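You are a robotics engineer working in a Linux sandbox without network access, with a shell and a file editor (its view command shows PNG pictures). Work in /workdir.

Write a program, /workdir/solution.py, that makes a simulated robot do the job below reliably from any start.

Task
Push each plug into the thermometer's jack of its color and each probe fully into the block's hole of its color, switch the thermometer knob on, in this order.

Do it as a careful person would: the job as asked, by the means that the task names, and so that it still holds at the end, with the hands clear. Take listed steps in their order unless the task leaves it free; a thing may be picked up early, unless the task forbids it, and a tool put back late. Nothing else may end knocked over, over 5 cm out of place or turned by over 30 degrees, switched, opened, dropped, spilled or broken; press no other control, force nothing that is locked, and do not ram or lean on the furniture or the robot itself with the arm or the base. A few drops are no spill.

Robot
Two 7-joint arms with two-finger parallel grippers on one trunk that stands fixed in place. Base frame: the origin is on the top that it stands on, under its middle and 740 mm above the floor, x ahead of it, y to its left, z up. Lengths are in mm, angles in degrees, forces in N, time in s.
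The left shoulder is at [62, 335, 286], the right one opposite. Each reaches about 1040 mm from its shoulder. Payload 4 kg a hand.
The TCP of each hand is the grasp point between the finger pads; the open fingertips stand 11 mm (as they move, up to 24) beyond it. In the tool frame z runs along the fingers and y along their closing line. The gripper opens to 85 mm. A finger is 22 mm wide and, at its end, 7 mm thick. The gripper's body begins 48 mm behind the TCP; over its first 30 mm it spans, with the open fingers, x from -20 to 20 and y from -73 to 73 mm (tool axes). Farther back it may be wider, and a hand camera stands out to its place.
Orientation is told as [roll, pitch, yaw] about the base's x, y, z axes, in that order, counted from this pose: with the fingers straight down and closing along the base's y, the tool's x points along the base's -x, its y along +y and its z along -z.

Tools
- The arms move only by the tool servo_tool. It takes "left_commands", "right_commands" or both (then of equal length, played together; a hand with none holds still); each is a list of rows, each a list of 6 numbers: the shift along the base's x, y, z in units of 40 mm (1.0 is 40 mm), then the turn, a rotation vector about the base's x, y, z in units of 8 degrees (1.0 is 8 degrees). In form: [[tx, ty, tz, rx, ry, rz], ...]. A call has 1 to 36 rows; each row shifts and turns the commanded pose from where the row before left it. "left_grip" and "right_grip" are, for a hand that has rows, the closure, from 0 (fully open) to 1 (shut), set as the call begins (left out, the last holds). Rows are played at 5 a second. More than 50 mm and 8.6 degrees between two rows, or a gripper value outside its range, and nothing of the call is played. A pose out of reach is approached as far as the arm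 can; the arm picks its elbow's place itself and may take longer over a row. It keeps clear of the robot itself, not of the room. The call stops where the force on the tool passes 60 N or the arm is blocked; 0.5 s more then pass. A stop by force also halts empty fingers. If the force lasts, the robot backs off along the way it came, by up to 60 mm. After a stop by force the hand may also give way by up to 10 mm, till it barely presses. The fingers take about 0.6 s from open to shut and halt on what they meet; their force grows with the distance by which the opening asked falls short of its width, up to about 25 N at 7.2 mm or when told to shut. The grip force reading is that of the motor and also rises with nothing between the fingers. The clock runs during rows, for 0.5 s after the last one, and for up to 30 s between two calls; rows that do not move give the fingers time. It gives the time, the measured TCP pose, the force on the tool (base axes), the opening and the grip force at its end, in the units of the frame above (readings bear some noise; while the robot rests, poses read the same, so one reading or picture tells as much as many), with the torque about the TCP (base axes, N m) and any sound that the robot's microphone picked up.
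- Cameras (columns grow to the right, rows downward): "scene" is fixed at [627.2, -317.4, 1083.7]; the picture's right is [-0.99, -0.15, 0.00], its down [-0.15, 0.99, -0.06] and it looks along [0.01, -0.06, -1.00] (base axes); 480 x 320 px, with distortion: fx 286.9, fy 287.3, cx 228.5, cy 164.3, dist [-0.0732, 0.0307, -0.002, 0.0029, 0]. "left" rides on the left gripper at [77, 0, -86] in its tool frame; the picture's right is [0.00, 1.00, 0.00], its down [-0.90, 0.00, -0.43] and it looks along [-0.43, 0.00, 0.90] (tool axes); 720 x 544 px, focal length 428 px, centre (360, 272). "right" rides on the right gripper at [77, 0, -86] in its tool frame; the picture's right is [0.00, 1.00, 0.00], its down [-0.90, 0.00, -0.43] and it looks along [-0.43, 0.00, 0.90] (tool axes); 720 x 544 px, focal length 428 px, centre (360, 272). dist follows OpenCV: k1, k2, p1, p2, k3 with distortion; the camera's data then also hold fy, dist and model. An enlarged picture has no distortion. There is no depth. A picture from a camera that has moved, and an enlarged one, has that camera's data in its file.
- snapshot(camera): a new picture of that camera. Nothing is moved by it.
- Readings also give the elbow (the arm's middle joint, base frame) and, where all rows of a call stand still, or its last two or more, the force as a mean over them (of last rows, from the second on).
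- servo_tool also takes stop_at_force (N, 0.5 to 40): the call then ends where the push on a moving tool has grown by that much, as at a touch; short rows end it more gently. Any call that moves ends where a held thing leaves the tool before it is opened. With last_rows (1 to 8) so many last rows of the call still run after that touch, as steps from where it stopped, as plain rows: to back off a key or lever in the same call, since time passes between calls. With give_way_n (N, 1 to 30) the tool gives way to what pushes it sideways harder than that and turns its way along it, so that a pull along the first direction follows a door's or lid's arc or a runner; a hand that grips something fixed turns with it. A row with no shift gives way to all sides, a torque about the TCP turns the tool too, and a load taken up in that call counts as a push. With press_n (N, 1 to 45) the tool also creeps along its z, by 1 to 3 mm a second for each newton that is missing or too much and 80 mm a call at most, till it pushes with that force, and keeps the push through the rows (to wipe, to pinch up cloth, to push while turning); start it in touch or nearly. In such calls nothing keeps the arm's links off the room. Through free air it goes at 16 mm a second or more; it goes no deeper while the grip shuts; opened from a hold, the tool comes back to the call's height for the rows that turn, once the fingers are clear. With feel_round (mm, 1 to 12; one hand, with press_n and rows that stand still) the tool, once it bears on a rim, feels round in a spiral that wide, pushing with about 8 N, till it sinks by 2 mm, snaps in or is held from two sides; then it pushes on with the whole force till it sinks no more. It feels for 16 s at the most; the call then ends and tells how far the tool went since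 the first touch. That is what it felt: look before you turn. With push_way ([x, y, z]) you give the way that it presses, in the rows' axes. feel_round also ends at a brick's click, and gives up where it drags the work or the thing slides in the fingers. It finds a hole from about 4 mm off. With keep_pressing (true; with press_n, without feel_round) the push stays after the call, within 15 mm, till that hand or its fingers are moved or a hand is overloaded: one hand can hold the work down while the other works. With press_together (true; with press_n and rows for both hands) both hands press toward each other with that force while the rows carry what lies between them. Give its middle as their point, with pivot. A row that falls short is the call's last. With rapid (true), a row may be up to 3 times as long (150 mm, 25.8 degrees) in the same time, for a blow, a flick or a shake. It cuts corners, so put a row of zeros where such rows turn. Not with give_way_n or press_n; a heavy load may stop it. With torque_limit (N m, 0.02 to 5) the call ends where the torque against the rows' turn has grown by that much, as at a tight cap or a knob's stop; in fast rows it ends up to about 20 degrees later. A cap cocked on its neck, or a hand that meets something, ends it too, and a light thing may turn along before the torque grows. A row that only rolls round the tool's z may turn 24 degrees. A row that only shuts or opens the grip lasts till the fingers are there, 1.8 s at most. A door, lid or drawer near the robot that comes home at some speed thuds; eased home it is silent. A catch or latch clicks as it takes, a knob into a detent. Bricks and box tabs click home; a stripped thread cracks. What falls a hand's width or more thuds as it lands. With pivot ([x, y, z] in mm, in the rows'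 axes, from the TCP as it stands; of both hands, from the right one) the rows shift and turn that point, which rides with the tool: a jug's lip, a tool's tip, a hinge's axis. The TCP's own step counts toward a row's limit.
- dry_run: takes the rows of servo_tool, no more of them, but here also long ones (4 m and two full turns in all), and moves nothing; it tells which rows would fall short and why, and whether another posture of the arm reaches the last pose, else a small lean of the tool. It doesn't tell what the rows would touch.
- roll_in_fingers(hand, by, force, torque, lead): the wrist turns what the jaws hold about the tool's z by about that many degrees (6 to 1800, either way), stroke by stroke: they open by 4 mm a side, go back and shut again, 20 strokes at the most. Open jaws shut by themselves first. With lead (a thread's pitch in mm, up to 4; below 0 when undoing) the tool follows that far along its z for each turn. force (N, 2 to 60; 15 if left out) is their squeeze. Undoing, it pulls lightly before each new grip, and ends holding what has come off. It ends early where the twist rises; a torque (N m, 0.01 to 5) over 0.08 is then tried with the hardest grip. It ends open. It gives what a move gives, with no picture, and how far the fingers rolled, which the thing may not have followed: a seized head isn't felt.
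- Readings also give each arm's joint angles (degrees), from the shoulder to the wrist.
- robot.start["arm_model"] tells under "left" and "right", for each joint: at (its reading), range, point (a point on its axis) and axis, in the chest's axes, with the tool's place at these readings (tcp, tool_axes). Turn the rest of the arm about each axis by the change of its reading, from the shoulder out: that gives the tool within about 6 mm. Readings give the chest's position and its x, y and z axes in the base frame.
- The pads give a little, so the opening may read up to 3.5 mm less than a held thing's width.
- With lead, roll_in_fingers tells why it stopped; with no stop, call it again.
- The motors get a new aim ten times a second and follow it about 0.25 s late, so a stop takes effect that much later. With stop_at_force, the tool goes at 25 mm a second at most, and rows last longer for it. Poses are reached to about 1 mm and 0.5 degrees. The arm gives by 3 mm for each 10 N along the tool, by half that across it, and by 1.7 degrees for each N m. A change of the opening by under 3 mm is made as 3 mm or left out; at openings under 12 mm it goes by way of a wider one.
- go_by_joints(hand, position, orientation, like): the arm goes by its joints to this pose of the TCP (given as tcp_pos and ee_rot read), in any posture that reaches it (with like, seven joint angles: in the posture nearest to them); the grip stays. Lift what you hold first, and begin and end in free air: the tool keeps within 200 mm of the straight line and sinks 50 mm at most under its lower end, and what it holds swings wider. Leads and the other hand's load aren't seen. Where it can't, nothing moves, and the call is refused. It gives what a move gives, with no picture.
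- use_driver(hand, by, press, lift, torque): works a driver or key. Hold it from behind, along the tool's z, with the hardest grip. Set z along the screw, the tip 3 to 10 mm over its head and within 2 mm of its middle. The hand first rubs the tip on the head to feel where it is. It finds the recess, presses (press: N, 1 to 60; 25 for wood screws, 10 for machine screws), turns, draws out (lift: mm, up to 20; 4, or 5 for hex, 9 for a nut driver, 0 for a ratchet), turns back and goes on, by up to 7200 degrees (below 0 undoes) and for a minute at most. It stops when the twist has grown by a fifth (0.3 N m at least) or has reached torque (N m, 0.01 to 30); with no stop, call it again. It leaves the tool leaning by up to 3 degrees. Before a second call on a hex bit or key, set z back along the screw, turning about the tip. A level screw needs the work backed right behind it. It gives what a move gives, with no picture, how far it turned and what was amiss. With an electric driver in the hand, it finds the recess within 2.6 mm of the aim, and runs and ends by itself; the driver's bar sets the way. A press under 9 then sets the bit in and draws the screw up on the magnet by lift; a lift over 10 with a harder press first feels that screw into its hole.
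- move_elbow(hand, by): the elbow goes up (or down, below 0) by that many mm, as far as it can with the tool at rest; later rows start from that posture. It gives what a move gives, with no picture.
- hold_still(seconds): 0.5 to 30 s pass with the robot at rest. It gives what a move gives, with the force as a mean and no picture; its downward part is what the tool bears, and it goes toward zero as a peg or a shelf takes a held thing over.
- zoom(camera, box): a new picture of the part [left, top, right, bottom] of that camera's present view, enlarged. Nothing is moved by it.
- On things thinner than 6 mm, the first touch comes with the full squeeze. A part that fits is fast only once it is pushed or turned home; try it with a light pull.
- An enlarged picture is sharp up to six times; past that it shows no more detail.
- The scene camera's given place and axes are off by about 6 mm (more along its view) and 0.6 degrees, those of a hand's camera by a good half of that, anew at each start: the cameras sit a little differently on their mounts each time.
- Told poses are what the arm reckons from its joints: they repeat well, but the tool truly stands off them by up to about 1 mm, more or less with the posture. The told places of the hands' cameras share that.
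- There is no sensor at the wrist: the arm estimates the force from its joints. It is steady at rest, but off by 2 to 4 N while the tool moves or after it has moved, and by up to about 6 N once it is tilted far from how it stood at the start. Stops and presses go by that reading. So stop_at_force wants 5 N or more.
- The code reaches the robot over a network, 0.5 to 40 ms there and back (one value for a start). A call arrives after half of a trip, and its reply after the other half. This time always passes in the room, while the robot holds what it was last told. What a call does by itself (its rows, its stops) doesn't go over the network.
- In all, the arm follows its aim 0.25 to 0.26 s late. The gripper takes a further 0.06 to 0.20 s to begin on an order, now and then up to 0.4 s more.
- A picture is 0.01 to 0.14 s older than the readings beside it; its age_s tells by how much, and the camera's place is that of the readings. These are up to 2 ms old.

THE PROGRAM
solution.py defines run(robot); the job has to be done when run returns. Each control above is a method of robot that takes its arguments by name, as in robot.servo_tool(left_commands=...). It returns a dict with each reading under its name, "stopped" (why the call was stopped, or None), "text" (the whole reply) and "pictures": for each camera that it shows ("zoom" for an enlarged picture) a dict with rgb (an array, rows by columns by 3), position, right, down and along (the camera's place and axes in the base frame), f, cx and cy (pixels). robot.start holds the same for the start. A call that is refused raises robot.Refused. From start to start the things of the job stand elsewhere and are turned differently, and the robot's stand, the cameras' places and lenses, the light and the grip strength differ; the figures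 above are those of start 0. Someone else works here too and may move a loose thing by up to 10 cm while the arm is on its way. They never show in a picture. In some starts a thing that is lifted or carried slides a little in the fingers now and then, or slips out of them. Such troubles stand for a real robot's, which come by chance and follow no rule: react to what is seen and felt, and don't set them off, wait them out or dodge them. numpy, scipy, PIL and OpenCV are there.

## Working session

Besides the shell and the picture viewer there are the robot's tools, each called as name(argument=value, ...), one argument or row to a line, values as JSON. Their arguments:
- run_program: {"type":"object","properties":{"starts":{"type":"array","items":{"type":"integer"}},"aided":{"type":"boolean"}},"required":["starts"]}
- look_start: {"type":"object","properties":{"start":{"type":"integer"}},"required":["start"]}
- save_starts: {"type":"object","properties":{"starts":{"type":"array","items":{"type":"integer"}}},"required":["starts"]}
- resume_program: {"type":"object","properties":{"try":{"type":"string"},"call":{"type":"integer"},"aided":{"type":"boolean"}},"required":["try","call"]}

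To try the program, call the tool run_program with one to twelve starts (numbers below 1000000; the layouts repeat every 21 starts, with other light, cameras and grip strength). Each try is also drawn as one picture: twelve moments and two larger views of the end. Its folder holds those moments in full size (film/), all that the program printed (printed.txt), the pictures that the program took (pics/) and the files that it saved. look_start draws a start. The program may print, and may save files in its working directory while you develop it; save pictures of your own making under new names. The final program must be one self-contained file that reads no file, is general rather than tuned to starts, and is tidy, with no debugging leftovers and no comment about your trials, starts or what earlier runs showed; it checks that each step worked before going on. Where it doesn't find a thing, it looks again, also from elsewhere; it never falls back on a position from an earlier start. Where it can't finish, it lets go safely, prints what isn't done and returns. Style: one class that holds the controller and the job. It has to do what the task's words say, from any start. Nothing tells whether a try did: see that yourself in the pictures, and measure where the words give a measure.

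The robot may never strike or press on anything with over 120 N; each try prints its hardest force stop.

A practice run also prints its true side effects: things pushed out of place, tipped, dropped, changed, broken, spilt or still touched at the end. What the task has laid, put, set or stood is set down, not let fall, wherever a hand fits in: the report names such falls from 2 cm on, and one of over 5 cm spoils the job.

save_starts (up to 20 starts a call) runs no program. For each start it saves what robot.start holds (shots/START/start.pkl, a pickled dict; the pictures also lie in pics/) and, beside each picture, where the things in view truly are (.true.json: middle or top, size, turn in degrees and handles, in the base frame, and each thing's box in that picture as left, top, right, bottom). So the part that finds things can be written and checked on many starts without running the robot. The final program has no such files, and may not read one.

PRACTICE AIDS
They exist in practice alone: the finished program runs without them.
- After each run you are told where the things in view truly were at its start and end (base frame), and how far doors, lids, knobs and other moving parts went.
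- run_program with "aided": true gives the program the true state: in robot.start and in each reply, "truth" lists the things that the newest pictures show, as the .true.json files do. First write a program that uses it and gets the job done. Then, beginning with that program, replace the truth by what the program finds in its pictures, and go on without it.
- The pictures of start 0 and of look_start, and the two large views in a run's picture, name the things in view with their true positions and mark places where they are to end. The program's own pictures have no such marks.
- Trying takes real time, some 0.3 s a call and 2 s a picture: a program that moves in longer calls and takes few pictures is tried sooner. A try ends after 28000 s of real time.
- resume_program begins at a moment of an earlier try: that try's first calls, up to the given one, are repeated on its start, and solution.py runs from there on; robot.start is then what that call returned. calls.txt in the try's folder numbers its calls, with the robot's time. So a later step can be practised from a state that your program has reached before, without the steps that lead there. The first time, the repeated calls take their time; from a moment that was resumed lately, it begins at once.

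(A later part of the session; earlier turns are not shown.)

```bash
cd /workdir && wc -l src/*.py && cat src/a_head.py src/a2_init.py src/b_geom.py
```

```text
   16 src/a2_init.py
   45 src/a_head.py
   41 src/b_geom.py
  402 src/c_see.py
  335 src/d_move.py
  663 src/e_job.py
    9 src/x_one.py
    5 src/x_order.py
   68 src/z_dev.py
 1584 total
"""Plugs five leads into a thermometer, stands their probes in a block and switches it on.

The right arm does the work and finds everything with its hand camera. A plug or probe (a
"part") is gripped from above with the hand leaning toward its cord, so that it can be stood
upright with the hand clear of the work. A part that lies out of reach for that grip is first
fetched and laid down in front of the thermometer. Lengths are in mm and angles in degrees.
"""
from contextlib import suppress
from itertools import product
from types import SimpleNamespace as Record

import cv2
import numpy as np
from scipy.optimize import least_squares
from scipy.spatial.transform import Rotation

UP = np.array([0.0, 0.0, 1.0])


class ThermometerJob:
    # Each colour's hue, its tolerance and its vividness, in log-chroma.
    COLOURS = {"red": (8, 26, 0.62), "yellow": (265, 32, 0.42), "green": (200, 36, 0.50),
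               "blue": (132, 28, 0.40), "purple": (70, 32, 0.50)}
    # Blurred against wood, these colours pass through grey and lose so many pixels at an edge.
    THINNING = {"blue": 0.7}
    # The parts: radius and half length of the body, length of the pin or needle, and the
    # height of the rear end over the rack when the part is home.
    PARTS = {"plug": Record(radius=6.0, half=14.0, pin=14.0, height=28.5),
             "probe": Record(radius=7.0, half=20.0, pin=70.0, height=39.2)}
    # Length of the cone in which a needle ends.
    POINT = 5.0
    # Thermometer and block: height, and reach in front of and behind the row of sockets.
    RACKS = {"plug": Record(top=34.0, front=84.0, back=20.0),
             "probe": Record(top=80.0, front=30.0, back=30.0)}
    RACK_HALF, SOCKET_STEP, DISC_RADIUS = 115.0, 42.0, 14.0
    KNOB_PLACE, KNOB_TOP = (78.0, -52.0), 53.0
    TABLE_DEPTH = 425.0
    # How far apart a lead's ends may be with its cord slack, and how high the parts are carried.
    SLACK_REACH, CARRY_HEIGHT = 270.0, {"plug": 110.0, "probe": 190.0}
    # How far a row lowers a tip that feels its way; a probe tilts in the pads if it lands hard.
    FEELING_STEP = {"plug": 3.0, "probe": 1.2}
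    CAMERA = np.array([77.0, 0.0, -86.0])
    # A part that sticks in its socket is rocked through these tilts: away from the hand, and sideways.
    ROCKING = ((1.5, 0), (4, 0), (7, 0), (2, 2.5), (2, -2.5), (-2, 0), (-5, 0), (1.5, 0))

    class Setback(Exception):
        """A step did not work out and has to be tried afresh."""

    def __init__(self, robot):
        self.robot = robot
        model = robot.start["arm_model"]["right"]
        joints = np.array(model["point"] + [model["tcp"]]) + robot.start["chest position"]
        self.shoulder = np.array([*joints[0, :2], joints[1, 2]])
        self.upper, self.fore, self.hand = np.linalg.norm(np.diff(joints[1::2], axis=0), axis=1)
        self.mount = np.zeros(6)
        self.table, self.span, self.overview = None, None, []
        self.held, self.held_width, self.source, self.upward, self.snapped = None, 0.0, None, None, False
        self.racks, self.loose, self.missed = {}, {}, []
        self.seated, self.proud, self.from_right = set(), set(), set()
        self.read(robot.start)

    # ------------------------------------------------------------------ geometry

    @staticmethod
    def unit(vector):
        return vector / np.linalg.norm(vector, axis=-1, keepdims=True)

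    @staticmethod
    def heading(angle):
        angle = np.radians(angle)
        return np.stack([np.cos(angle), np.sin(angle), np.zeros_like(angle)], -1)

    @staticmethod
    def bearing(vector):
        return float(np.degrees(np.arctan2(vector[1], vector[0])))

    @staticmethod
    def wrap(angle):
        return (angle + 180) % 360 - 180

    @staticmethod
    def turn(axis, angle):
        return Rotation.from_rotvec(np.radians(angle) * np.asarray(axis, float)).as_matrix()

    @staticmethod
    def angle_between(a, b):
        return float(np.degrees(np.arctan2(np.linalg.norm(np.cross(a, b)), a @ b)))

    @staticmethod
    def leaning(axis, side, lean):
        """Tool axes for a hand on `side` of a rod, leaning toward `axis`, its camera's side."""
        cos, sin = np.cos(np.radians(lean)), np.sin(np.radians(lean))
        x, z = axis * cos - side * sin, -side * cos - axis * sin
        return np.stack([x, np.cross(z, x), z], 1)

    def on_rack(self, rack, along, behind=0.0):
        """A point of a rack's top, measured from the middle of its row of sockets."""
        return rack.centre + along * self.heading(rack.yaw) + behind * self.heading(rack.yaw + 90)

    def socket(self, rack, colour):
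        return self.on_rack(rack, (rack.order.index(colour) - 2) * self.SOCKET_STEP)
```

```bash
cd /workdir && cat src/d_move.py
```

```text
    # ------------------------------------------------------------------ reach and clearance

    def posture(self, pose, spare=0.0):
        """Joint angles for a pose with the forearm unrolled; None near a limit or singularity."""
        tcp, axes = pose
        line = tcp - self.hand * axes[:, 2] - self.shoulder
        reach = np.linalg.norm(line)
        if not 300 < reach < self.upper + self.fore - 9 - spare:
            return None
        at_shoulder, at_wrist = (np.degrees(np.arccos((a * a + reach ** 2 - b * b) / (2 * a * reach)))
                                 for a, b in ((self.upper, self.fore), (self.fore, self.upper)))
        bend = self.angle_between(line, axes[:, 2]) - at_wrist
        if not -40 < bend < 112 - spare / 2:
            return None
        hinge = self.unit(np.cross(line, axes[:, 2]))
        arm = self.turn(hinge, -at_shoulder) @ line / reach
        roll = np.degrees(np.arctan2(axes[:, 0] @ hinge, -axes[:, 1] @ hinge))
        if abs(roll) > 160 - spare or arm[2] < -0.2:
            return None
        swing = self.bearing(arm)
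        twist = np.degrees(np.arctan2(hinge @ np.cross(self.heading(swing + 90), arm),
                                      hinge @ self.heading(swing + 90)))
        return np.array([swing, self.angle_between(arm, UP), twist, at_shoulder + at_wrist, 0, bend, roll])

    def strain(self, pose):
        """A cost for poses close to the shoulder or with a straight wrist, where the arm writhes."""
        joints = self.posture(pose)
        return 1.5 * max(0, joints[3] - 108) + 0.5 * max(0, 10 - joints[5])

    def hand_balls(self, opening):
        """Balls (x, y, z, radius in the tool frame) that cover the fingers, and the rest."""
        tip, half = self.finger_reach(opening), opening / 2
        fingers = [(x, side * (half + 3.5), tip - z, 4.5)
                   for x, side, z in product((-7, 0, 7), (-1, 1), (4, 12, 20, 28))]
        body = [(0, side * y, z, radius) for side in (-1, 1) for y, z, radius in (
            (half + 9, tip - 32, 12), (half + 17, tip - 54, 14), (half / 2 + 38, -55, 15),
            (52, -74, 17), (24, -68, 21), (0, -68, 21))]
        body += [(x, y, z, 6) for x, y, z in product((75, 93), (-9, 9), (-106, -84))]
        body += [(58, y, -148, 26) for y in (-26, 0, 26)]
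        body += [(-42, y, z, 15) for y, z in product((-10, 10), (-97, -120))]
        body += [(0, 0, -z, 46) for z in range(125, 330, 40)]
        return np.array(fingers, float), np.array(body, float)

    def rod_distance(self, points, part):
        """How far points are from a part's surface."""
        size = self.PARTS[part.kind]
        offset = points - part.centre
        along = offset @ part.axis
        return np.min([np.linalg.norm(offset - np.clip(along, low, high)[:, None] * part.axis, axis=1) - radius
                       for low, high, radius in ((3 - size.half, size.half, size.radius),
                                                 (-size.half - size.pin, size.half + 10, 2.2))], 0)

    def clearance(self, pose, balls, table=True):
        """The least gap between balls on the tool and the table, wall, racks and seated parts."""
        points = pose[0] + balls[:, :3] @ pose[1].T
        gaps = [points[:, 2] if table else np.full(len(points), np.inf)]
        if self.table:
            inward = (points - self.table.front) @ self.table.inward
            gaps.append(self.TABLE_DEPTH - inward)
            # Nothing is known of the room beside the table, so the arm does not stretch out there.
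            gaps.append(np.maximum(inward + 110, 850 - np.linalg.norm((points - self.shoulder)[:, :2], axis=1)))
        boxes = [(self.on_rack(rack, 0, (rack.back - rack.front) / 2), rack.yaw, self.RACK_HALF,
                  (rack.back + rack.front) / 2, rack.top) for rack in self.racks.values()]
        if "plug" in self.racks:
            meter = self.racks["plug"]
            boxes.append((self.on_rack(meter, *self.KNOB_PLACE), meter.yaw, 8, 15, self.KNOB_TOP))
        for centre, yaw, length, width, top in boxes:
            local = np.abs((points - centre) @ self.turn(UP, yaw)) - (length, width, 0)
            local[:, 2] = points[:, 2] - top
            gaps.append(np.linalg.norm(np.maximum(local, 0), axis=1) + np.minimum(local.max(1), 0))
        gaps += [self.rod_distance(points, self.seated_part(*name)) for name in self.seated]
        return float((np.min(gaps, 0) - balls[:, 3]).min())

    @staticmethod
    def between(start, end, about, step, turn=7.5):
        """Poses from after `start` up to `end` that carry the tool's point `about` straight."""
        first, last = (tcp + axes @ about for tcp, axes in (start, end))
        spin = Rotation.from_matrix(end[1] @ start[1].T).as_rotvec(degrees=True)
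        length = np.linalg.norm(last - first) + np.radians(np.linalg.norm(spin)) * np.linalg.norm(about)
        count = int(max(1, np.ceil(length / step), np.ceil(np.linalg.norm(spin) / turn)))
        shares = np.arange(1, count + 1) / count
        turned = Rotation.from_rotvec(np.outer(shares, spin), degrees=True).as_matrix() @ start[1]
        return [(first + share * (last - first) - axes @ about, axes) for share, axes in zip(shares, turned)]

    def drawn_in(self, poses, about, centre, limit):
        """The poses, shifted level so that the tool's point `about` strays no farther from
        `centre` than `limit`, or than it is in the first or last of them."""
        offsets = [tcp + axes @ about - centre for tcp, axes in poses]
        limit = max(limit, np.linalg.norm(offsets[0]), np.linalg.norm(offsets[-1]))
        excess = [np.linalg.norm(offset[:2]) - np.sqrt(max(limit ** 2 - offset[2] ** 2, 0)) for offset in offsets]
        return [(tcp - max(over, 0) * self.unit(offset * (1, 1, 0)), axes)
                for (tcp, axes), offset, over in zip(poses, offsets, excess)]

    def raised(self, pose, level, draw, ease):
        """A pose lifted to `level`, drawn toward the shoulder and eased toward an unbent wrist."""
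        tcp, axes = pose
        lift, outward = max(level - tcp[2], 0), self.unit((tcp - self.shoulder) * (1, 1, 0))
        easy = self.unit(outward / 2 - UP)
        tilt = self.turn(self.unit(np.cross(axes[:, 2], easy)),
                         ease * min(lift / 80, 1) * self.angle_between(axes[:, 2], easy))
        return tcp + lift * UP - outward * min(draw, lift / 2), tilt @ axes

    def route(self, goal, height):
        """Poses that lead to the goal at `height` or as much above it as needed; None if none."""
        start, balls = (self.tcp, self.axes), np.vstack(self.hand_balls(self.opening))
        if self.held:
            size = self.PARTS[self.held.kind]
            rod = self.held.centre + np.outer(np.linspace(2 - size.half - size.pin, size.half, 9), self.held.axis)
            balls = np.vstack([balls, np.c_[rod, np.full(9, 3.0)]])
        margin = min(8.0, self.clearance(start, balls) - 1.5, self.clearance(goal, balls) - 1.5)
        middle = (start[0] + goal[0]) / 2
        outward = self.unit((middle - self.shoulder) * (1, 1, 0))
        upright = (self.shoulder * (1, 1, 0) + outward * min(540, (middle - self.shoulder) @ outward)
                   + middle[2] * UP, self.leaning(outward, UP, 0))
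        for ease, via, rise, draw in product((0, 0.4, 0.8), ([], [upright]), (0, 30, 70, 120, 180), (0, 60)):
            level = max(height, min(start[0][2], goal[0][2])) + rise
            stops = [start] + [self.raised(pose, level, draw, ease) for pose in [start] + via + [goal]] + [goal]
            poses = [start] + [pose for a, b in zip(stops, stops[1:]) if a[0] is not b[0]
                               for pose in self.between(a, b, np.zeros(3), 22 if self.held else 36)]
            poses = self.drawn_in(poses, -self.hand * UP, self.shoulder, self.upper + self.fore - 25)
            if self.held and (self.held.colour, "plug") in self.seated:
                poses = self.drawn_in(poses, self.held.centre + 30 * self.held.axis,
                                      self.socket(self.racks["plug"], self.held.colour) + 40 * UP, self.SLACK_REACH)
            poses = [pose for a, b in zip(poses, poses[1:]) for pose in self.between(a, b, np.zeros(3), 45, 8)]
            joints = [self.posture(pose) for pose in poses]
            wound = np.sum(self.wrap(np.diff([self.bearing(axes[:, 1]) for _, axes in poses])))
            if (all(q is not None for q in joints[6:] + joints[-1:]) and not (self.held and abs(wound) > 190)
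                    and np.all(np.abs(np.diff([q[6] for q in joints if q is not None])) < 60)
                    and all(self.clearance(pose, balls) >= margin for pose in poses)):
                return poses
        return None

    # ------------------------------------------------------------------ motion

    def read(self, reply):
        self.tcp = np.array(reply["right_tcp_pos"], float)
        self.axes = (Rotation.from_euler("xyz", reply["right_ee_rot"], degrees=True).as_matrix()
                     @ np.diag([-1.0, 1.0, -1.0]))
        self.opening, self.joints = reply["right_grip_width"], reply["right_joint angles"]
        self.force = np.array(reply["right_force"], float)
        return reply

    def play(self, poses, rest=0, **options):
        """Leads the tool through poses, then rests for some rows. Returns the last reply."""
        rows, (tcp, axes) = [], (self.tcp, self.axes)
        for pose in poses:
            spin = Rotation.from_matrix(pose[1] @ axes.T).as_rotvec(degrees=True)
            rows.append([*((pose[0] - tcp) / 40).tolist(), *(spin / 8).tolist()])
            tcp, axes = pose
        rows += [[0.0] * 6] * rest
        for first in range(0, len(rows), 36):
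            reply = self.read(self.robot.servo_tool(right_commands=rows[first:first + 36], **options))
            self.snapped |= "snap" in reply["text"]
            if reply["stopped"]:
                break
        return reply

    def move(self, pose, step=20.0, about=(0.0, 0.0, 0.0), **options):
        return self.play(self.between((self.tcp, self.axes), pose, np.array(about), step), **options)

    def shift(self, offset, step=20.0, **options):
        return self.move((self.tcp + offset, self.axes), step, **options)

    def settle(self, pose, about):
        """Moves to a pose and trims what the arm misses sideways at the tool's point `about`."""
        self.move(pose, about=about, rest=1)
        for _ in range(2):
            miss = (pose[0] + pose[1] @ about - self.tcp - self.axes @ about) * (1, 1, 0)
            if np.linalg.norm(miss) < 0.8:
                break
            self.shift(miss, rest=1)

    def open_to(self, width):
        return self.play([], rest=3, right_grip=float(np.clip(1 - width / 85, 0, 1)))

    def ease_off(self):
        """Takes back a press, which otherwise outlasts its call."""
        self.play([], rest=6, press_n=4, push_way=[0, 0, -1])

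    def lower(self, depth, early, step=3.0):
        """Lowers the hand till it touches something. True if it did.

        The force reading can jump as the arm sets off, so a touch in the first `early` mm
        only counts when it comes again.
        """
        top = self.tcp[2]
        for _ in range(3):
            touched = self.shift((top - depth - self.tcp[2]) * UP, step, stop_at_force=6)["stopped"]
            if not touched or top - self.tcp[2] > early:
                break
        return bool(touched)

    def travel(self, goal, height=0.0):
        """Goes to a pose by a clear route."""
        for _ in range(5):
            poses = self.route(goal, height)
            if poses:
                stopped = self.play(poses, rest=1)["stopped"] or ""
                self.check_hold()
                if np.linalg.norm(self.tcp - goal[0]) < 5 and np.trace(self.axes.T @ goal[1]) > 2.997:
                    return
                # A tug of the cord reads as if the part had left the fingers.
                if "left the tool" in stopped:
                    continue
            elif self.held:
                break
            self.unwind(self.tcp * (1, 1, 0) + max(self.tcp[2], 190) * UP, self.axes)
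        raise self.Setback("the hand does not get where it is sent")

    def unwind(self, tcp, axes):
        """Lifts the hand and takes it to a pose, or near it, with the arm in its usual posture."""
        self.shift(max(0, 190 - self.tcp[2]) * UP)
        angles = Rotation.from_matrix(axes @ np.diag([-1.0, 1.0, -1.0])).as_euler("xyz", degrees=True)
        for draw in (0, 60, 120):
            place = tcp + draw * self.unit((self.shoulder - tcp) * (1, 1, 0))
            joints = self.posture((place, axes))
            if joints is None:
                continue
            for like in (joints.tolist(), self.joints):
                with suppress(self.robot.Refused):
                    self.read(self.robot.go_by_joints(hand="right", position=place.tolist(),
                                                      orientation=angles.tolist(), like=like))
                    return

    def go_home(self):
        """Takes the empty hand up and back over the table's edge, with the elbow overhead."""
        outward = self.unit((self.racks["plug"].centre - self.shoulder) * (1, 1, 0))
        home = self.shoulder + 390 * outward + 50 * UP, self.leaning(outward, UP, 0)
        with suppress(self.Setback):
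            self.travel(home, self.safe_height())
        if np.abs(self.posture(home) - self.joints).max() > 60:
            self.unwind(*home)

    def check_hold(self):
        if self.held and self.opening < 0.6 * self.held_width:
            raise self.Setback("it slipped from the fingers")

    # ------------------------------------------------------------------ looking about

    def look(self):
        return self.view_of(self.robot.snapshot(camera="right")["pictures"]["right"])

    def look_closely(self, view, point):
        """An enlarged picture of a point of the tool frame, which an ordinary view helps to aim."""
        x, y = self.project(view, view.tool[0] + view.tool[1] @ point).round().astype(int).tolist()
        y = min(y, view.shade.shape[0] - 45)
        return self.view_of(self.robot.zoom(camera="right", box=[x - 60, y - 45, x + 60, y + 45])["pictures"]["zoom"])

    def safe_height(self):
        """How high the empty hand travels to pass over the cords of what is seated."""
        return max([120.0] + [self.RACKS[kind].top + 150 for _, kind in self.seated])

    def look_at(self, target, distance, tilt=12.0, swing=0.0):
        """Takes a picture of a place from about that distance, tilt and swing round it."""
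        home = self.table.yaw - 90 if self.table else self.bearing(self.shoulder - target)
        balls = np.vstack(self.hand_balls(self.opening))
        choices = product((0, 40, 90, 160), (0, -12, 12, 24), (0, -25, 25, -50, 50, -75))
        for farther, steeper, aside in sorted(choices, key=lambda c: c[0] / 3 + abs(c[1]) + abs(c[2]) / 3):
            side, slant = self.heading(home + swing + aside), np.radians(tilt + steeper)
            axes = self.leaning(UP, side, 74.5 - tilt - steeper)
            camera = target + (distance + farther) * (UP * np.cos(slant) + side * np.sin(slant))
            pose = camera - axes @ self.CAMERA, axes
            if (self.posture(pose, 10) is not None and self.clearance(pose, balls) > 30
                    and self.route(pose, self.safe_height())):
                self.travel(pose, self.safe_height())
                return self.look()
        raise self.Setback("no place to look from")

    def update_racks(self, view):
        """Measures anew the racks that the view shows, and returns their kinds."""
        seen = set()
        for kind, rack in self.racks.items():
            for half in (10, 130):
                found = self.find_rack(view, kind, rack.centre, half, rack)
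                found = found and self.refine_rack(view, found)
                if found:
                    self.racks[kind] = found
                    seen.add(kind)
                    break
        return seen

    def survey(self):
        """Finds the thermometer, the block and the table, and calibrates the hand camera."""
        for direction in (5, -20, 30, 5):
            target = (self.shoulder + 520 * self.heading(direction)) * (1, 1, 0)
            view = self.look_at(target, 520, 10 if direction else 25)
            racks = {kind: self.find_rack(view, kind, target, 320) for kind in self.RACKS}
            table = all(racks.values()) and self.find_table(view, racks["plug"])
            if table:
                break
        else:
            raise self.Setback("the thermometer and the block are not to be seen")
        self.racks, self.table = racks, table
        views, sightings = [view], [(view, rack) for rack in racks.values()]
        for distance, tilt, swing in ((300, 15, 0), (300, 8, 45), (280, 25, -60), (240, 42, 0)):
            views.append(self.look_at(sum(rack.centre for rack in self.racks.values()) / 2, distance, tilt, swing))
            sightings += [(views[-1], self.racks[kind]) for kind in self.update_racks(views[-1])]
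        mount, error = self.calibrate(sightings)
        if error > 1.2:
            raise self.Setback("the pictures of the sockets do not agree")
        self.mount = mount
        for view in views:
            view.origin, view.axes = self.mounted(view, mount)
        self.update_racks(views[1])
        self.table = self.find_table(views[0], self.racks["plug"]) or self.table

    def note_parts(self, view, colours):
        """Remembers where the view shows loose parts, and returns the names of those."""
        found = {}
        for colour in colours:
            for part in reversed(self.find_parts(view, colour)):
                found[colour, part.kind] = part
        self.loose.update(found)
        return set(found)

    def table_point(self, along, inward):
        """A point of the table, measured along it from the thermometer and in from its edge."""
        middle = (self.racks["plug"].centre - self.table.front) @ self.table.along
        return self.table.front + (middle + along) * self.table.along + inward * self.table.inward

    def sweep(self, wanted, looks=1):
        """Looks over the table, part by part, till all the wanted parts have been seen."""
        self.loose, self.overview = {}, []
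        if self.joints[1] < -20:
            self.go_home()
        for along, inward, distance, tilt, swing in ((-90, 190, 460, 8, 0), (230, 180, 430, 15, -30),
                                                     (0, 230, 380, 0, 0), (-200, 200, 380, 15, 40),
                                                     (380, 220, 400, 20, -45), (0, 80, 380, 25, 0)):
            view = self.look_at(self.table_point(along, inward), distance, tilt, swing)
            self.update_racks(view)
            self.note_parts(view, self.COLOURS)
            self.overview.append(view)
            if set(wanted) <= set(self.loose) and len(self.overview) >= looks:
                break
```

```bash
cd /workdir && sed -n 1,420p src/e_job.py
```

```text
    # ------------------------------------------------------------------ gripping

    def grip(self, part, lean, twist, slide, roll=0):
        """A grip from above, with the pads' lowest corner just clear of what the part lies on.

        The hand leans toward the cord, is twisted about the vertical and rolled about the part.
        It grips at `slide` from the middle of the body, which may be out on the pin. Twisted by
        a right angle, it grips the body's two ends above the pin, which needs no room beside it;
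        `slide` then sets it off sideways.
        """
        size = self.PARTS[part.kind]
        side = self.unit(UP - part.axis * part.axis[2])
        along = self.turn(side, twist) @ part.axis
        axes = self.leaning(along, self.turn(along, roll) @ side, lean)
        if abs(twist) == 90:
            square, width, leeway, opening = twist, 2 * size.half, 7.0, 2 * size.half + 14
            spot, point = part.centre, np.array([slide, 0, self.finger_reach(width) + 0.55 * size.radius])
        else:
            square, width, leeway = 180 * round(twist / 180), 2 * size.radius if slide > -size.half - 8 else 4.0, 1.2
            skew = np.radians(abs(twist - square))
            opening = width / np.cos(skew) + 20 * np.tan(skew) + (7 if roll else 11)
            cos, sin = np.cos(np.radians(lean)), np.sin(np.radians(lean))
            x = np.clip(lean / 6, -6, 6) if abs(lean) < 50 else np.sign(lean) * 7.5
            depth = size.radius - 0.7 - (opening / 2 + 6) * np.tan(np.radians(abs(roll)))
            spot, point = part.centre + slide * part.axis, np.array([x, 0, 24 + (11 * abs(sin) - x * sin - depth) / cos])
        return Record(lean=lean, twist=twist, square=square, slide=slide, roll=roll, point=point, width=width,
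                      leeway=leeway, opening=opening, spot=spot, pose=(spot - axes @ point, axes))

    def in_tool(self, part, pose):
        return Record(colour=part.colour, kind=part.kind, centre=(part.centre - pose[0]) @ pose[1],
                      axis=part.axis @ pose[1])

    def in_room(self, part, pose):
        return Record(colour=part.colour, kind=part.kind, centre=pose[0] + pose[1] @ part.centre,
                      axis=pose[1] @ part.axis)

    def grip_risk(self, part, grip, views, spare=3):
        """What the fingers would meet besides the part: other parts, and cords in the views."""
        fingers, body = self.hand_balls(grip.opening)
        above = grip.pose[0] + 55 * UP, grip.pose[1]
        if self.posture(grip.pose, 2 * spare) is None or self.posture(above, 2 * spare) is None:
            return None
        grip.room = min(self.clearance(grip.pose, body) - 1,
                        self.clearance((grip.pose[0] + spare * UP, grip.pose[1]), fingers, False) + 2)
        if grip.room < spare:
            return None
        closing = grip.pose[1][:, 1]
        ground = (grip.spot - 3 * UP + np.linspace(-1, 1, 25)[:, None, None] * closing * (grip.opening / 2 + 8)
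                  + np.linspace(-9, 9, 9)[None, :, None] * np.cross(closing, UP))
        risk = self.strain(grip.pose) + sum(25 for miss in self.missed if np.linalg.norm(grip.spot - miss) < 5)
        risk += sum(10 * max(0, 4 - self.rod_distance(ground.reshape(-1, 3), other).min())
                    for name, other in self.loose.items() if name != (part.colour, part.kind))
        for view in views:
            beside = self.outside(view.origin, self.unit(ground - view.origin).reshape(-1, 3), part) > 2
            risk += 250 / len(views) * sum(np.mean(self.sample(view, mask, ground).ravel() * (beside | (name != part.colour)))
                                           for name, mask in view.masks.items())
        return risk

    def choose_grip(self, part, view, final):
        """The best grip for seating a part (`final`) or for merely moving it; None if none."""
        if final:
            slides = (6, 3) if part.kind == "plug" else (7, 0, 12, -7)
            options = [(abs(lean - 33) * 0.8 + abs(twist) * 0.7 + abs(slide - slides[0]) * 0.6, lean, twist, slide)
                       for lean, twist, slide in product((33, 28, 38, 23), (0, -10, 10, -20, 20), slides)]
        else:
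            slides = (0, 6, -6) if part.kind == "plug" else (0, -9, 9, -35, -48, -62)
            options = [(abs(lean) * 0.15 + abs(twist) * 0.6 + abs(slide) * 0.4 + abs(roll) * 2 + flip / 20,
                        lean, twist + flip, slide, roll)
                       for lean, twist, slide, flip, roll in product(
                           (0, -20, 20, -35, 35, -45, -55, 50), (0, -15, 15, -28, 28, -40, 40, -50, 50),
                           slides, (0, 180), (0, -12, 12))
                       if not roll or abs(twist) < 20 and slide > -10]
            options += [(55 + abs(lean) * 0.2 + abs(slide), lean, twist, slide, 0)
                        for lean, twist, slide in product((0, -7, 7, -15, 15, -25, 25), (-90, 90), (0, -6, 6))]
        best = None
        for cost, *option in sorted(options):
            if best and cost >= best.cost:
                break
            grip = self.grip(part, *option)
            risk = self.grip_risk(part, grip, [view])
            if risk is not None and (best is None or cost + risk < best.cost):
                best, grip.cost = grip, cost + risk
        return best

    def inspect(self, name):
        """A close look at a loose part where it was last seen; it is sought if it has gone."""
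        for _ in range(3):
            if name not in self.loose:
                self.sweep([name])
            if name in self.loose:
                view = self.look_at(self.loose[name].centre, 250, 8)
                self.update_racks(view)
                if name in self.note_parts(view, self.COLOURS):
                    return self.loose[name], view
                del self.loose[name]
        raise self.Setback("it is not to be seen")

    def hover(self, part, view, grip):
        """Goes over a part and checks its place from there. Returns the part as it then appears."""
        self.open_to(max(grip.opening, 45))
        self.travel((grip.pose[0] + 55 * UP, grip.pose[1]), self.safe_height())
        views = [view, self.look()]
        flat, guesses = self.fit_lying(views, part, False), [part]
        if flat.misfit > 0.3:
            ray = (view.origin - part.centre) / (view.origin - part.centre)[2]
            guesses += [Record(colour=part.colour, kind=part.kind, centre=part.centre + rise * ray,
                               axis=self.unit(self.heading(self.bearing(part.axis)) + slope * UP))
                        for rise, slope in product((-15, 0, 15, 30, 50), (-0.6, 0, 0.6))]
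        size = self.PARTS[part.kind]
        raised = [fit for fit in (self.fit_lying(views, guess, True) for guess in guesses)
                  if fit.centre[2] > size.radius + size.half * abs(fit.axis[2]) - 2 and fit.misfit < flat.misfit - 0.04]
        found = min([flat] + raised, key=lambda fit: fit.misfit)
        if found.missing > 0.45:
            raise self.Setback("it no longer lies where it was seen")
        return found

    def pick(self, part, grip):
        """Grips a part from just above it and lifts it."""
        self.open_to(grip.opening)
        self.settle((grip.pose[0] + 16 * UP, grip.pose[1]), grip.point)
        if self.lower(19, 8):
            self.shift(0.7 * UP)
        self.play([], rest=4, right_grip=1.0)
        if not grip.width - 2 < self.opening < grip.width + grip.leeway:
            self.missed.append(grip.spot)
            self.open_to(grip.opening)
            self.shift(-55 * self.axes[:, 2])
            raise self.Setback("the fingers did not close on it alone")
        straight = self.grip(part, grip.lean, grip.square, grip.slide, grip.roll)
        self.held = self.in_tool(part, (straight.pose[0] + self.tcp - grip.pose[0], straight.pose[1]))
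        self.held.centre[1], self.held_width = 0.0, grip.width
        self.source, self.upward = part, self.axes[2]
        self.loose.pop((part.colour, part.kind), None)
        self.shift(45 * UP, 12)
        self.check_hold()

    def take(self, name, for_seating):
        """Finds a part and picks it up. Returns whether the grip serves for seating it,
        or None where it cannot be gripped."""
        part, view = self.inspect(name)
        for _ in range(3):
            final = for_seating and self.choose_grip(part, view, True)
            grip = final or self.choose_grip(part, view, False)
            if grip is None:
                return None
            seen, part = part, self.hover(part, view, grip)
            grip = self.grip(part, grip.lean, grip.twist, grip.slide, grip.roll)
            if np.linalg.norm(part.centre - seen.centre) < 6 and self.grip_risk(part, grip, [], 0) is not None:
                self.pick(part, grip)
                return bool(final)
        raise self.Setback("it lies otherwise than it seemed")

    def laying(self, part):
        """The grip in which the hand lays what it holds as `part`, leaning as it did to take it."""
        side = self.unit(np.cross(self.held.axis, self.upward))
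        axes = (np.stack([part.axis, np.cross(part.axis, UP), UP], 1)
                @ np.stack([self.held.axis, side, np.cross(side, self.held.axis)]))
        return Record(pose=(part.centre - axes @ self.held.centre, axes), opening=self.held_width + 14,
                      spot=part.centre + (20 * UP - self.held.centre) @ self.held.axis * part.axis)

    def lying(self, point, axis):
        """The held part as it would lie on the table at a point."""
        return Record(colour=self.held.colour, kind=self.held.kind, axis=axis,
                      centre=point * (1, 1, 0) + self.PARTS[self.held.kind].radius * UP)

    def spots_in_front(self):
        """Places before the thermometer for an end of a loose lead, each with its cost."""
        source = self.source.centre + 60 * self.source.axis
        cord = self.bearing(source - self.table_point(0, 60))
        for along, inward, yaw in product(range(-200, 181, 20), range(50, 111, 10), range(-15, 196, 15)):
            part = self.lying(self.table_point(along, inward), self.heading(self.table.yaw + yaw))
            yield (0.5 * abs(self.wrap(self.table.yaw + yaw - cord)) + 0.12 * np.linalg.norm(part.centre - source)
                   + max(0, 50 - np.linalg.norm(part.centre - self.source.centre))), part

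    def spots_around(self):
        """Places for a plugged lead's probe from which its cord runs straight to its plug and
        passes in front of the empty jacks, each with its cost."""
        meter = self.racks["plug"]
        jack = self.socket(meter, self.held.colour)
        empty = [self.socket(meter, colour) - jack for colour in meter.order if (colour, "plug") not in self.seated]
        side = 1 if self.held.colour in self.from_right else -1
        for direction, distance, skew in product(range(-195, 16, 5), range(290, 149, -20), (0, -25, 25, -50, 50)):
            way = self.heading(meter.yaw + direction)
            part = self.lying(jack + distance * way, self.turn(UP, skew) @ -way)
            along = (part.centre - self.table.front) @ self.table.along
            if self.span[0] < along < self.span[1] and not any(
                    other @ way > 0 and np.linalg.norm(other) * -np.sin(np.radians(direction)) < 18 for other in empty):
                yield 0.3 * (290 - distance) + 0.5 * abs(skew) + 150 * max(0, 0.3 - side * way @ self.table.along), part

    def raise_cord(self, axes):
        """Holds a probe high over its plug, so that its cord comes off whatever it lies on."""
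        jack = self.socket(self.racks["plug"], self.held.colour) + 40 * UP
        toward = self.unit((self.shoulder - jack) * (1, 1, 0))
        for slant, turned in product(np.radians((12, 25, 40)), (axes, self.axes)):
            end = jack + self.SLACK_REACH * (np.cos(slant) * UP + np.sin(slant) * toward)
            pose = end - turned @ (self.held.centre + 30 * self.held.axis), turned
            if self.posture(pose, 10) is not None and self.route(pose, self.CARRY_HEIGHT["probe"]):
                return self.travel(pose, self.CARRY_HEIGHT["probe"])

    def lay_down(self):
        """Lays the held part on a free spot of the table, where it can be gripped for seating."""
        size, height = self.PARTS[self.held.kind], self.CARRY_HEIGHT[self.held.kind]
        plugged = (self.held.colour, "plug") in self.seated
        spots = [(400, 0, self.source)]
        for cost, part in self.spots_around() if plugged else self.spots_in_front():
            line = part.centre + np.outer(np.linspace(-size.half - size.pin, size.half + 35, 12), part.axis)
            inward = (line - self.table.front) @ self.table.inward
            edge = min(inward.min() + size.pin / 3, inward[int(size.pin / 14):].min())
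            if edge > 25 and not any(self.within(rack, line, 22).any() for rack in self.racks.values()):
                crowd = sum(max(0, 35 - self.rod_distance(line, other).min()) for other in self.loose.values())
                spots.append((cost + 2 * crowd + max(0, 55 - edge), len(spots), part))
        best = None
        for cost, _, part in sorted(spots):
            if best and cost >= best[0]:
                break
            laying = self.laying(part)
            risks = [self.grip_risk(part, laying, self.overview)]
            if risks[0] is None:
                continue
            for angle in (-20, 0, 20):
                turned = Record(**{**vars(part), "axis": self.turn(UP, angle) @ part.axis})
                grip = self.grip(turned, 28, 0, 6)
                risk = self.grip_risk(turned, grip, self.overview)
                risks.append(500 if risk is None else risk + 6 * max(0, 12 - grip.room))
            cost, above = cost + np.mean(risks), (laying.pose[0] + 30 * UP, laying.pose[1])
            if (best is None or cost < best[0]) and self.route(above, height):
                best = cost, part, above
        if best is None:
            raise self.Setback("there is no free spot to lay it down")
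        _, part, above = best
        if plugged:
            self.raise_cord(above[1])
        self.travel(above, height)
        self.let_go(part)

    def let_go(self, part):
        """Lowers the held part on to the table, to lie as `part`, and draws the hand away."""
        height = self.in_room(self.held, (self.tcp, self.axes)).centre[2] - part.centre[2]
        self.lower(height + 6, height - 8)
        self.loose[part.colour, part.kind], self.held = part, None
        self.open_to(self.held_width + 14)
        self.shift(-30 * self.axes[:, 2] + 45 * UP)

    def tow(self, name):
        """Draws a lead whose one end is out of reach toward the robot by its other end."""
        other = name[0], "plug" if name[1] == "probe" else "probe"
        if other in self.seated or self.take(other, False) is None:
            raise self.Setback("there is no way to grip it")
        self.lay_down()
        self.loose.pop(name, None)

    # ------------------------------------------------------------------ seating

    def tip(self, part):
        size = self.PARTS[part.kind]
        return part.centre - (size.half + size.pin) * part.axis

    def tip_height(self, hole):
        return (self.tcp + self.axes @ self.tip(self.held))[2] - hole[2]

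    def upright(self, point, back):
        """The pose that stands the held part upright, tip at a point, with the hand toward `back`."""
        side = self.unit(np.cross((0, 1, 0), self.held.axis))
        axes = (np.stack([UP, back, np.cross(UP, back)], 1)
                @ np.stack([self.held.axis, side, np.cross(self.held.axis, side)]))
        return point - axes @ self.tip(self.held), axes

    def approach_side(self, hole):
        """The level direction from which the hand best comes to a socket.

        A cord falls away from the hand. One that is not held aside in the gap between the racks
        would fall across its own hole, unless the hand comes at a slant.
        """
        slant = -35 if self.held.colour in self.from_right else 0
        balls = np.vstack(self.hand_balls(2 * self.PARTS[self.held.kind].radius + 12))
        options = []
        for swing in range(-40, 61, 5):
            back = self.heading(self.racks[self.held.kind].yaw - 90 + swing)
            poses = [self.upright(hole + offset, back) for offset in
                     (-self.PARTS[self.held.kind].pin * UP, 30 * UP, 60 * UP + 60 * back)]
            gap = self.clearance((poses[0][0] + 2 * UP, poses[0][1]), balls)
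            if gap > -3 and all(self.posture(pose, 10) is not None for pose in poses):
                options.append((abs(swing - slant) + 12 * max(0, 3 - gap), swing, back))
        if not options:
            raise self.Setback("the hand cannot come to its socket")
        return min(options)[2]

    def touch_top(self, hole, back, sides):
        """Feels for the rack's top beside a hole, and corrects the held part's place by it.

        What a picture leaves open is the distance, so the part is shifted along the line of sight.
        """
        heights = []
        for side in sides:
            self.move(self.upright(hole + 11 * UP + 6.5 * side * np.cross(UP, back), back), about=self.tip(self.held))
            unloaded = self.force[2]
            if not self.lower(26, 5, self.FEELING_STEP[self.held.kind]):
                raise self.Setback("its tip does not meet the socket")
            heights.append(self.tip_height(hole) + 0.15 * (self.force[2] - unloaded))
            self.shift(5 * UP)
        sight = self.unit(self.tip(self.held) - self.CAMERA)
        self.held.centre = self.held.centre - sight * min(heights) / (self.axes @ sight)[2]

    def brush(self, hole, back, radius):
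        """Pushes cords away from a hole with the held part's tip, in a spiral just over the top."""
        tcp, axes = self.upright(hole + 0.8 * UP, back)
        self.settle((tcp, axes), self.tip(self.held))
        turns = np.linspace(0, 3, 46)
        spiral = np.minimum(turns / 2, 1)[:, None] * radius * self.heading(self.bearing(back) + 360 * turns)
        self.play([(tcp + offset, axes) for offset in spiral])
        self.shift(15 * UP)

    def aim(self, brushing):
        """Brings the held part's tip over its socket. Returns the socket, the hand's side and a view.

        Cords are first brushed off the socket if `brushing`, a radius, says so or one shows there.
        """
        colour, kind = self.held.colour, self.held.kind
        for farther in (0, 50):
            hole = self.socket(self.racks[kind], colour)
            back = self.approach_side(hole)
            poses = [self.upright(hole + (55 + farther / 2) * UP + distance * back, back)
                     for distance in range((90 if kind == "plug" else 145) + farther, 40, -15)]
            self.travel(next((pose for pose in poses if self.posture(pose, 10) is not None), poses[-1]),
                        self.CARRY_HEIGHT[kind])
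            first = self.look()
            if kind in self.update_racks(first):
                break
        hole, brushed = self.socket(self.racks[kind], colour), 0
        for chance in range(5, -1, -1):
            back = self.approach_side(hole)
            offset = 7 * np.cross(UP, back) + 5 * back if kind == "probe" else -4 * back
            self.travel(self.upright(hole + 24 * UP + offset, back), self.tcp[2])
            second = self.look()
            seen = self.find_hole(second, colour, hole, 7 if kind == "plug" else 3)
            hole = hole if seen is None else seen
            before, part = self.tip(self.held), self.fit_held(first, second, hole)
            if part.misfit > 250:
                raise self.Setback("it does not sit well in the fingers")
            self.held = self.in_tool(part, second.tool)
            if chance and np.linalg.norm(np.cross(self.tip(self.held) - before, self.held.axis)) > 5:
                continue
            if not brushing and brushed < 2 and self.cord_near(second, colour, hole, 8.5):
                brushing = 12 if kind == "plug" else 14 + 8 * brushed
            self.touch_top(hole, back, (1, -1) if brushing else (-1,))
            if not (brushing and chance):
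                break
            self.brush(hole, back, brushing)
            brushing, brushed = 0, brushed + 1
        return hole, back, second

    def sight_point(self, hole, back, view):
        """Checks a held probe's point against its hole, close up, and corrects its tilt in the pads."""
        self.settle(self.upright(hole + 3.5 * UP - 5.8 * np.cross(UP, back), back), self.tip(self.held))
        view = self.look_closely(view, self.tip(self.held))
        part = self.in_room(self.held, view.tool)
        step, seen = self.find_point(view, part), self.find_hole(view, part.colour, hole, 2.4)
        if step is not None:
            part.axis = self.unit(part.centre - self.tip(part) - step - (0 if seen is None else hole - seen))
            self.held = self.in_tool(part, view.tool)

    def enter(self, hole, back, view):
        """Lowers the held part's tip into the hole. True if it went in."""
        kind = self.held.kind
        inside = -3.5 if kind == "plug" else -6.5
        for _ in range(3):
            if kind == "probe":
                self.sight_point(hole, back, view)
            self.settle(self.upright(hole + 4 * UP, back), self.tip(self.held))
            height = self.tip_height(hole)
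            if not self.lower(height + 9, height - 3, self.FEELING_STEP[kind]) or self.tip_height(hole) < inside:
                return True
            if kind == "plug":
                rim = self.tcp[2]
                self.play([], rest=3, press_n=10, feel_round=4, push_way=[0, 0, -1])
                self.check_hold()
                return self.tip_height(hole) < inside and rim - self.tcp[2] > 2.5
            self.shift((3.5 - self.tip_height(hole)) * UP)
        return False

    def press_home(self, hole, force, unloaded):
        """Presses the held part down, yielding to side forces, and rocks it while it sticks."""
        pin, share = self.PARTS[self.held.kind].pin, 1.0 if self.held.kind == "plug" else 0.5
        if self.tip_height(hole) > 12 - pin:
            self.shift(-(self.tip_height(hole) + pin - 6) * UP, 4, stop_at_force=12)
        ahead = self.unit(self.axes[:, 2] * (1, 1, 0))
        tilts = [share * (pitch * np.cross(UP, ahead) + roll * ahead) for pitch, roll in self.ROCKING]
        rocked = np.zeros(3)
        for _ in range(16):
            spin = Rotation.from_rotvec(tilts[0] - rocked, degrees=True).as_matrix()
            give = np.clip((self.force - unloaded) * (0.4, 0.4, 0), -1.5, 1.5)
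            pose, rocked, height = (hole + spin @ (self.tcp - hole) + give, spin @ self.axes), tilts[0], self.tcp[2]
            self.play(self.between((self.tcp, self.axes), pose, np.zeros(3), 2, 1.5), rest=5,
                      press_n=force + unloaded[2], push_way=[0, 0, -1])
            self.check_hold()
            if self.force[2] - unloaded[2] < 0.7 * force or self.snapped and height - self.tcp[2] > 2:
                continue
            if self.snapped or len(tilts) == 1 or self.tip_height(hole) < -pin - 4:
                break
            tilts.pop(0)
        self.ease_off()

    def push_on_end(self, name, force):
        """Presses on a part's rear end with the fingertips on either side of its cord, and returns
        how far it then stands proud. Unlike a grip, this leaves it free to line up with its socket.
        """
        (colour, kind), corner = name, np.array([-11.0, 0.0, 24.0])
        size = self.PARTS[kind]
        end = self.socket(self.racks[kind], colour) + size.height * UP
        for lean, swing in product((10, 14, 18, 26), (10, 0, 20, -10, 30)):
            back = self.heading(self.racks[kind].yaw - 90 + swing)
            axes = self.leaning(UP, back, lean)
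            if self.posture((end + 5 * UP - axes @ corner, axes), 10) is not None:
                break
        self.travel((end + 40 * back + 22 * UP - axes @ corner, axes), self.tcp[2])
        view = self.look()
        self.update_racks(view)
        seen = self.standing_out(view, colour, kind)
        if seen is None and not self.snapped:
            self.seated.remove(name)
```

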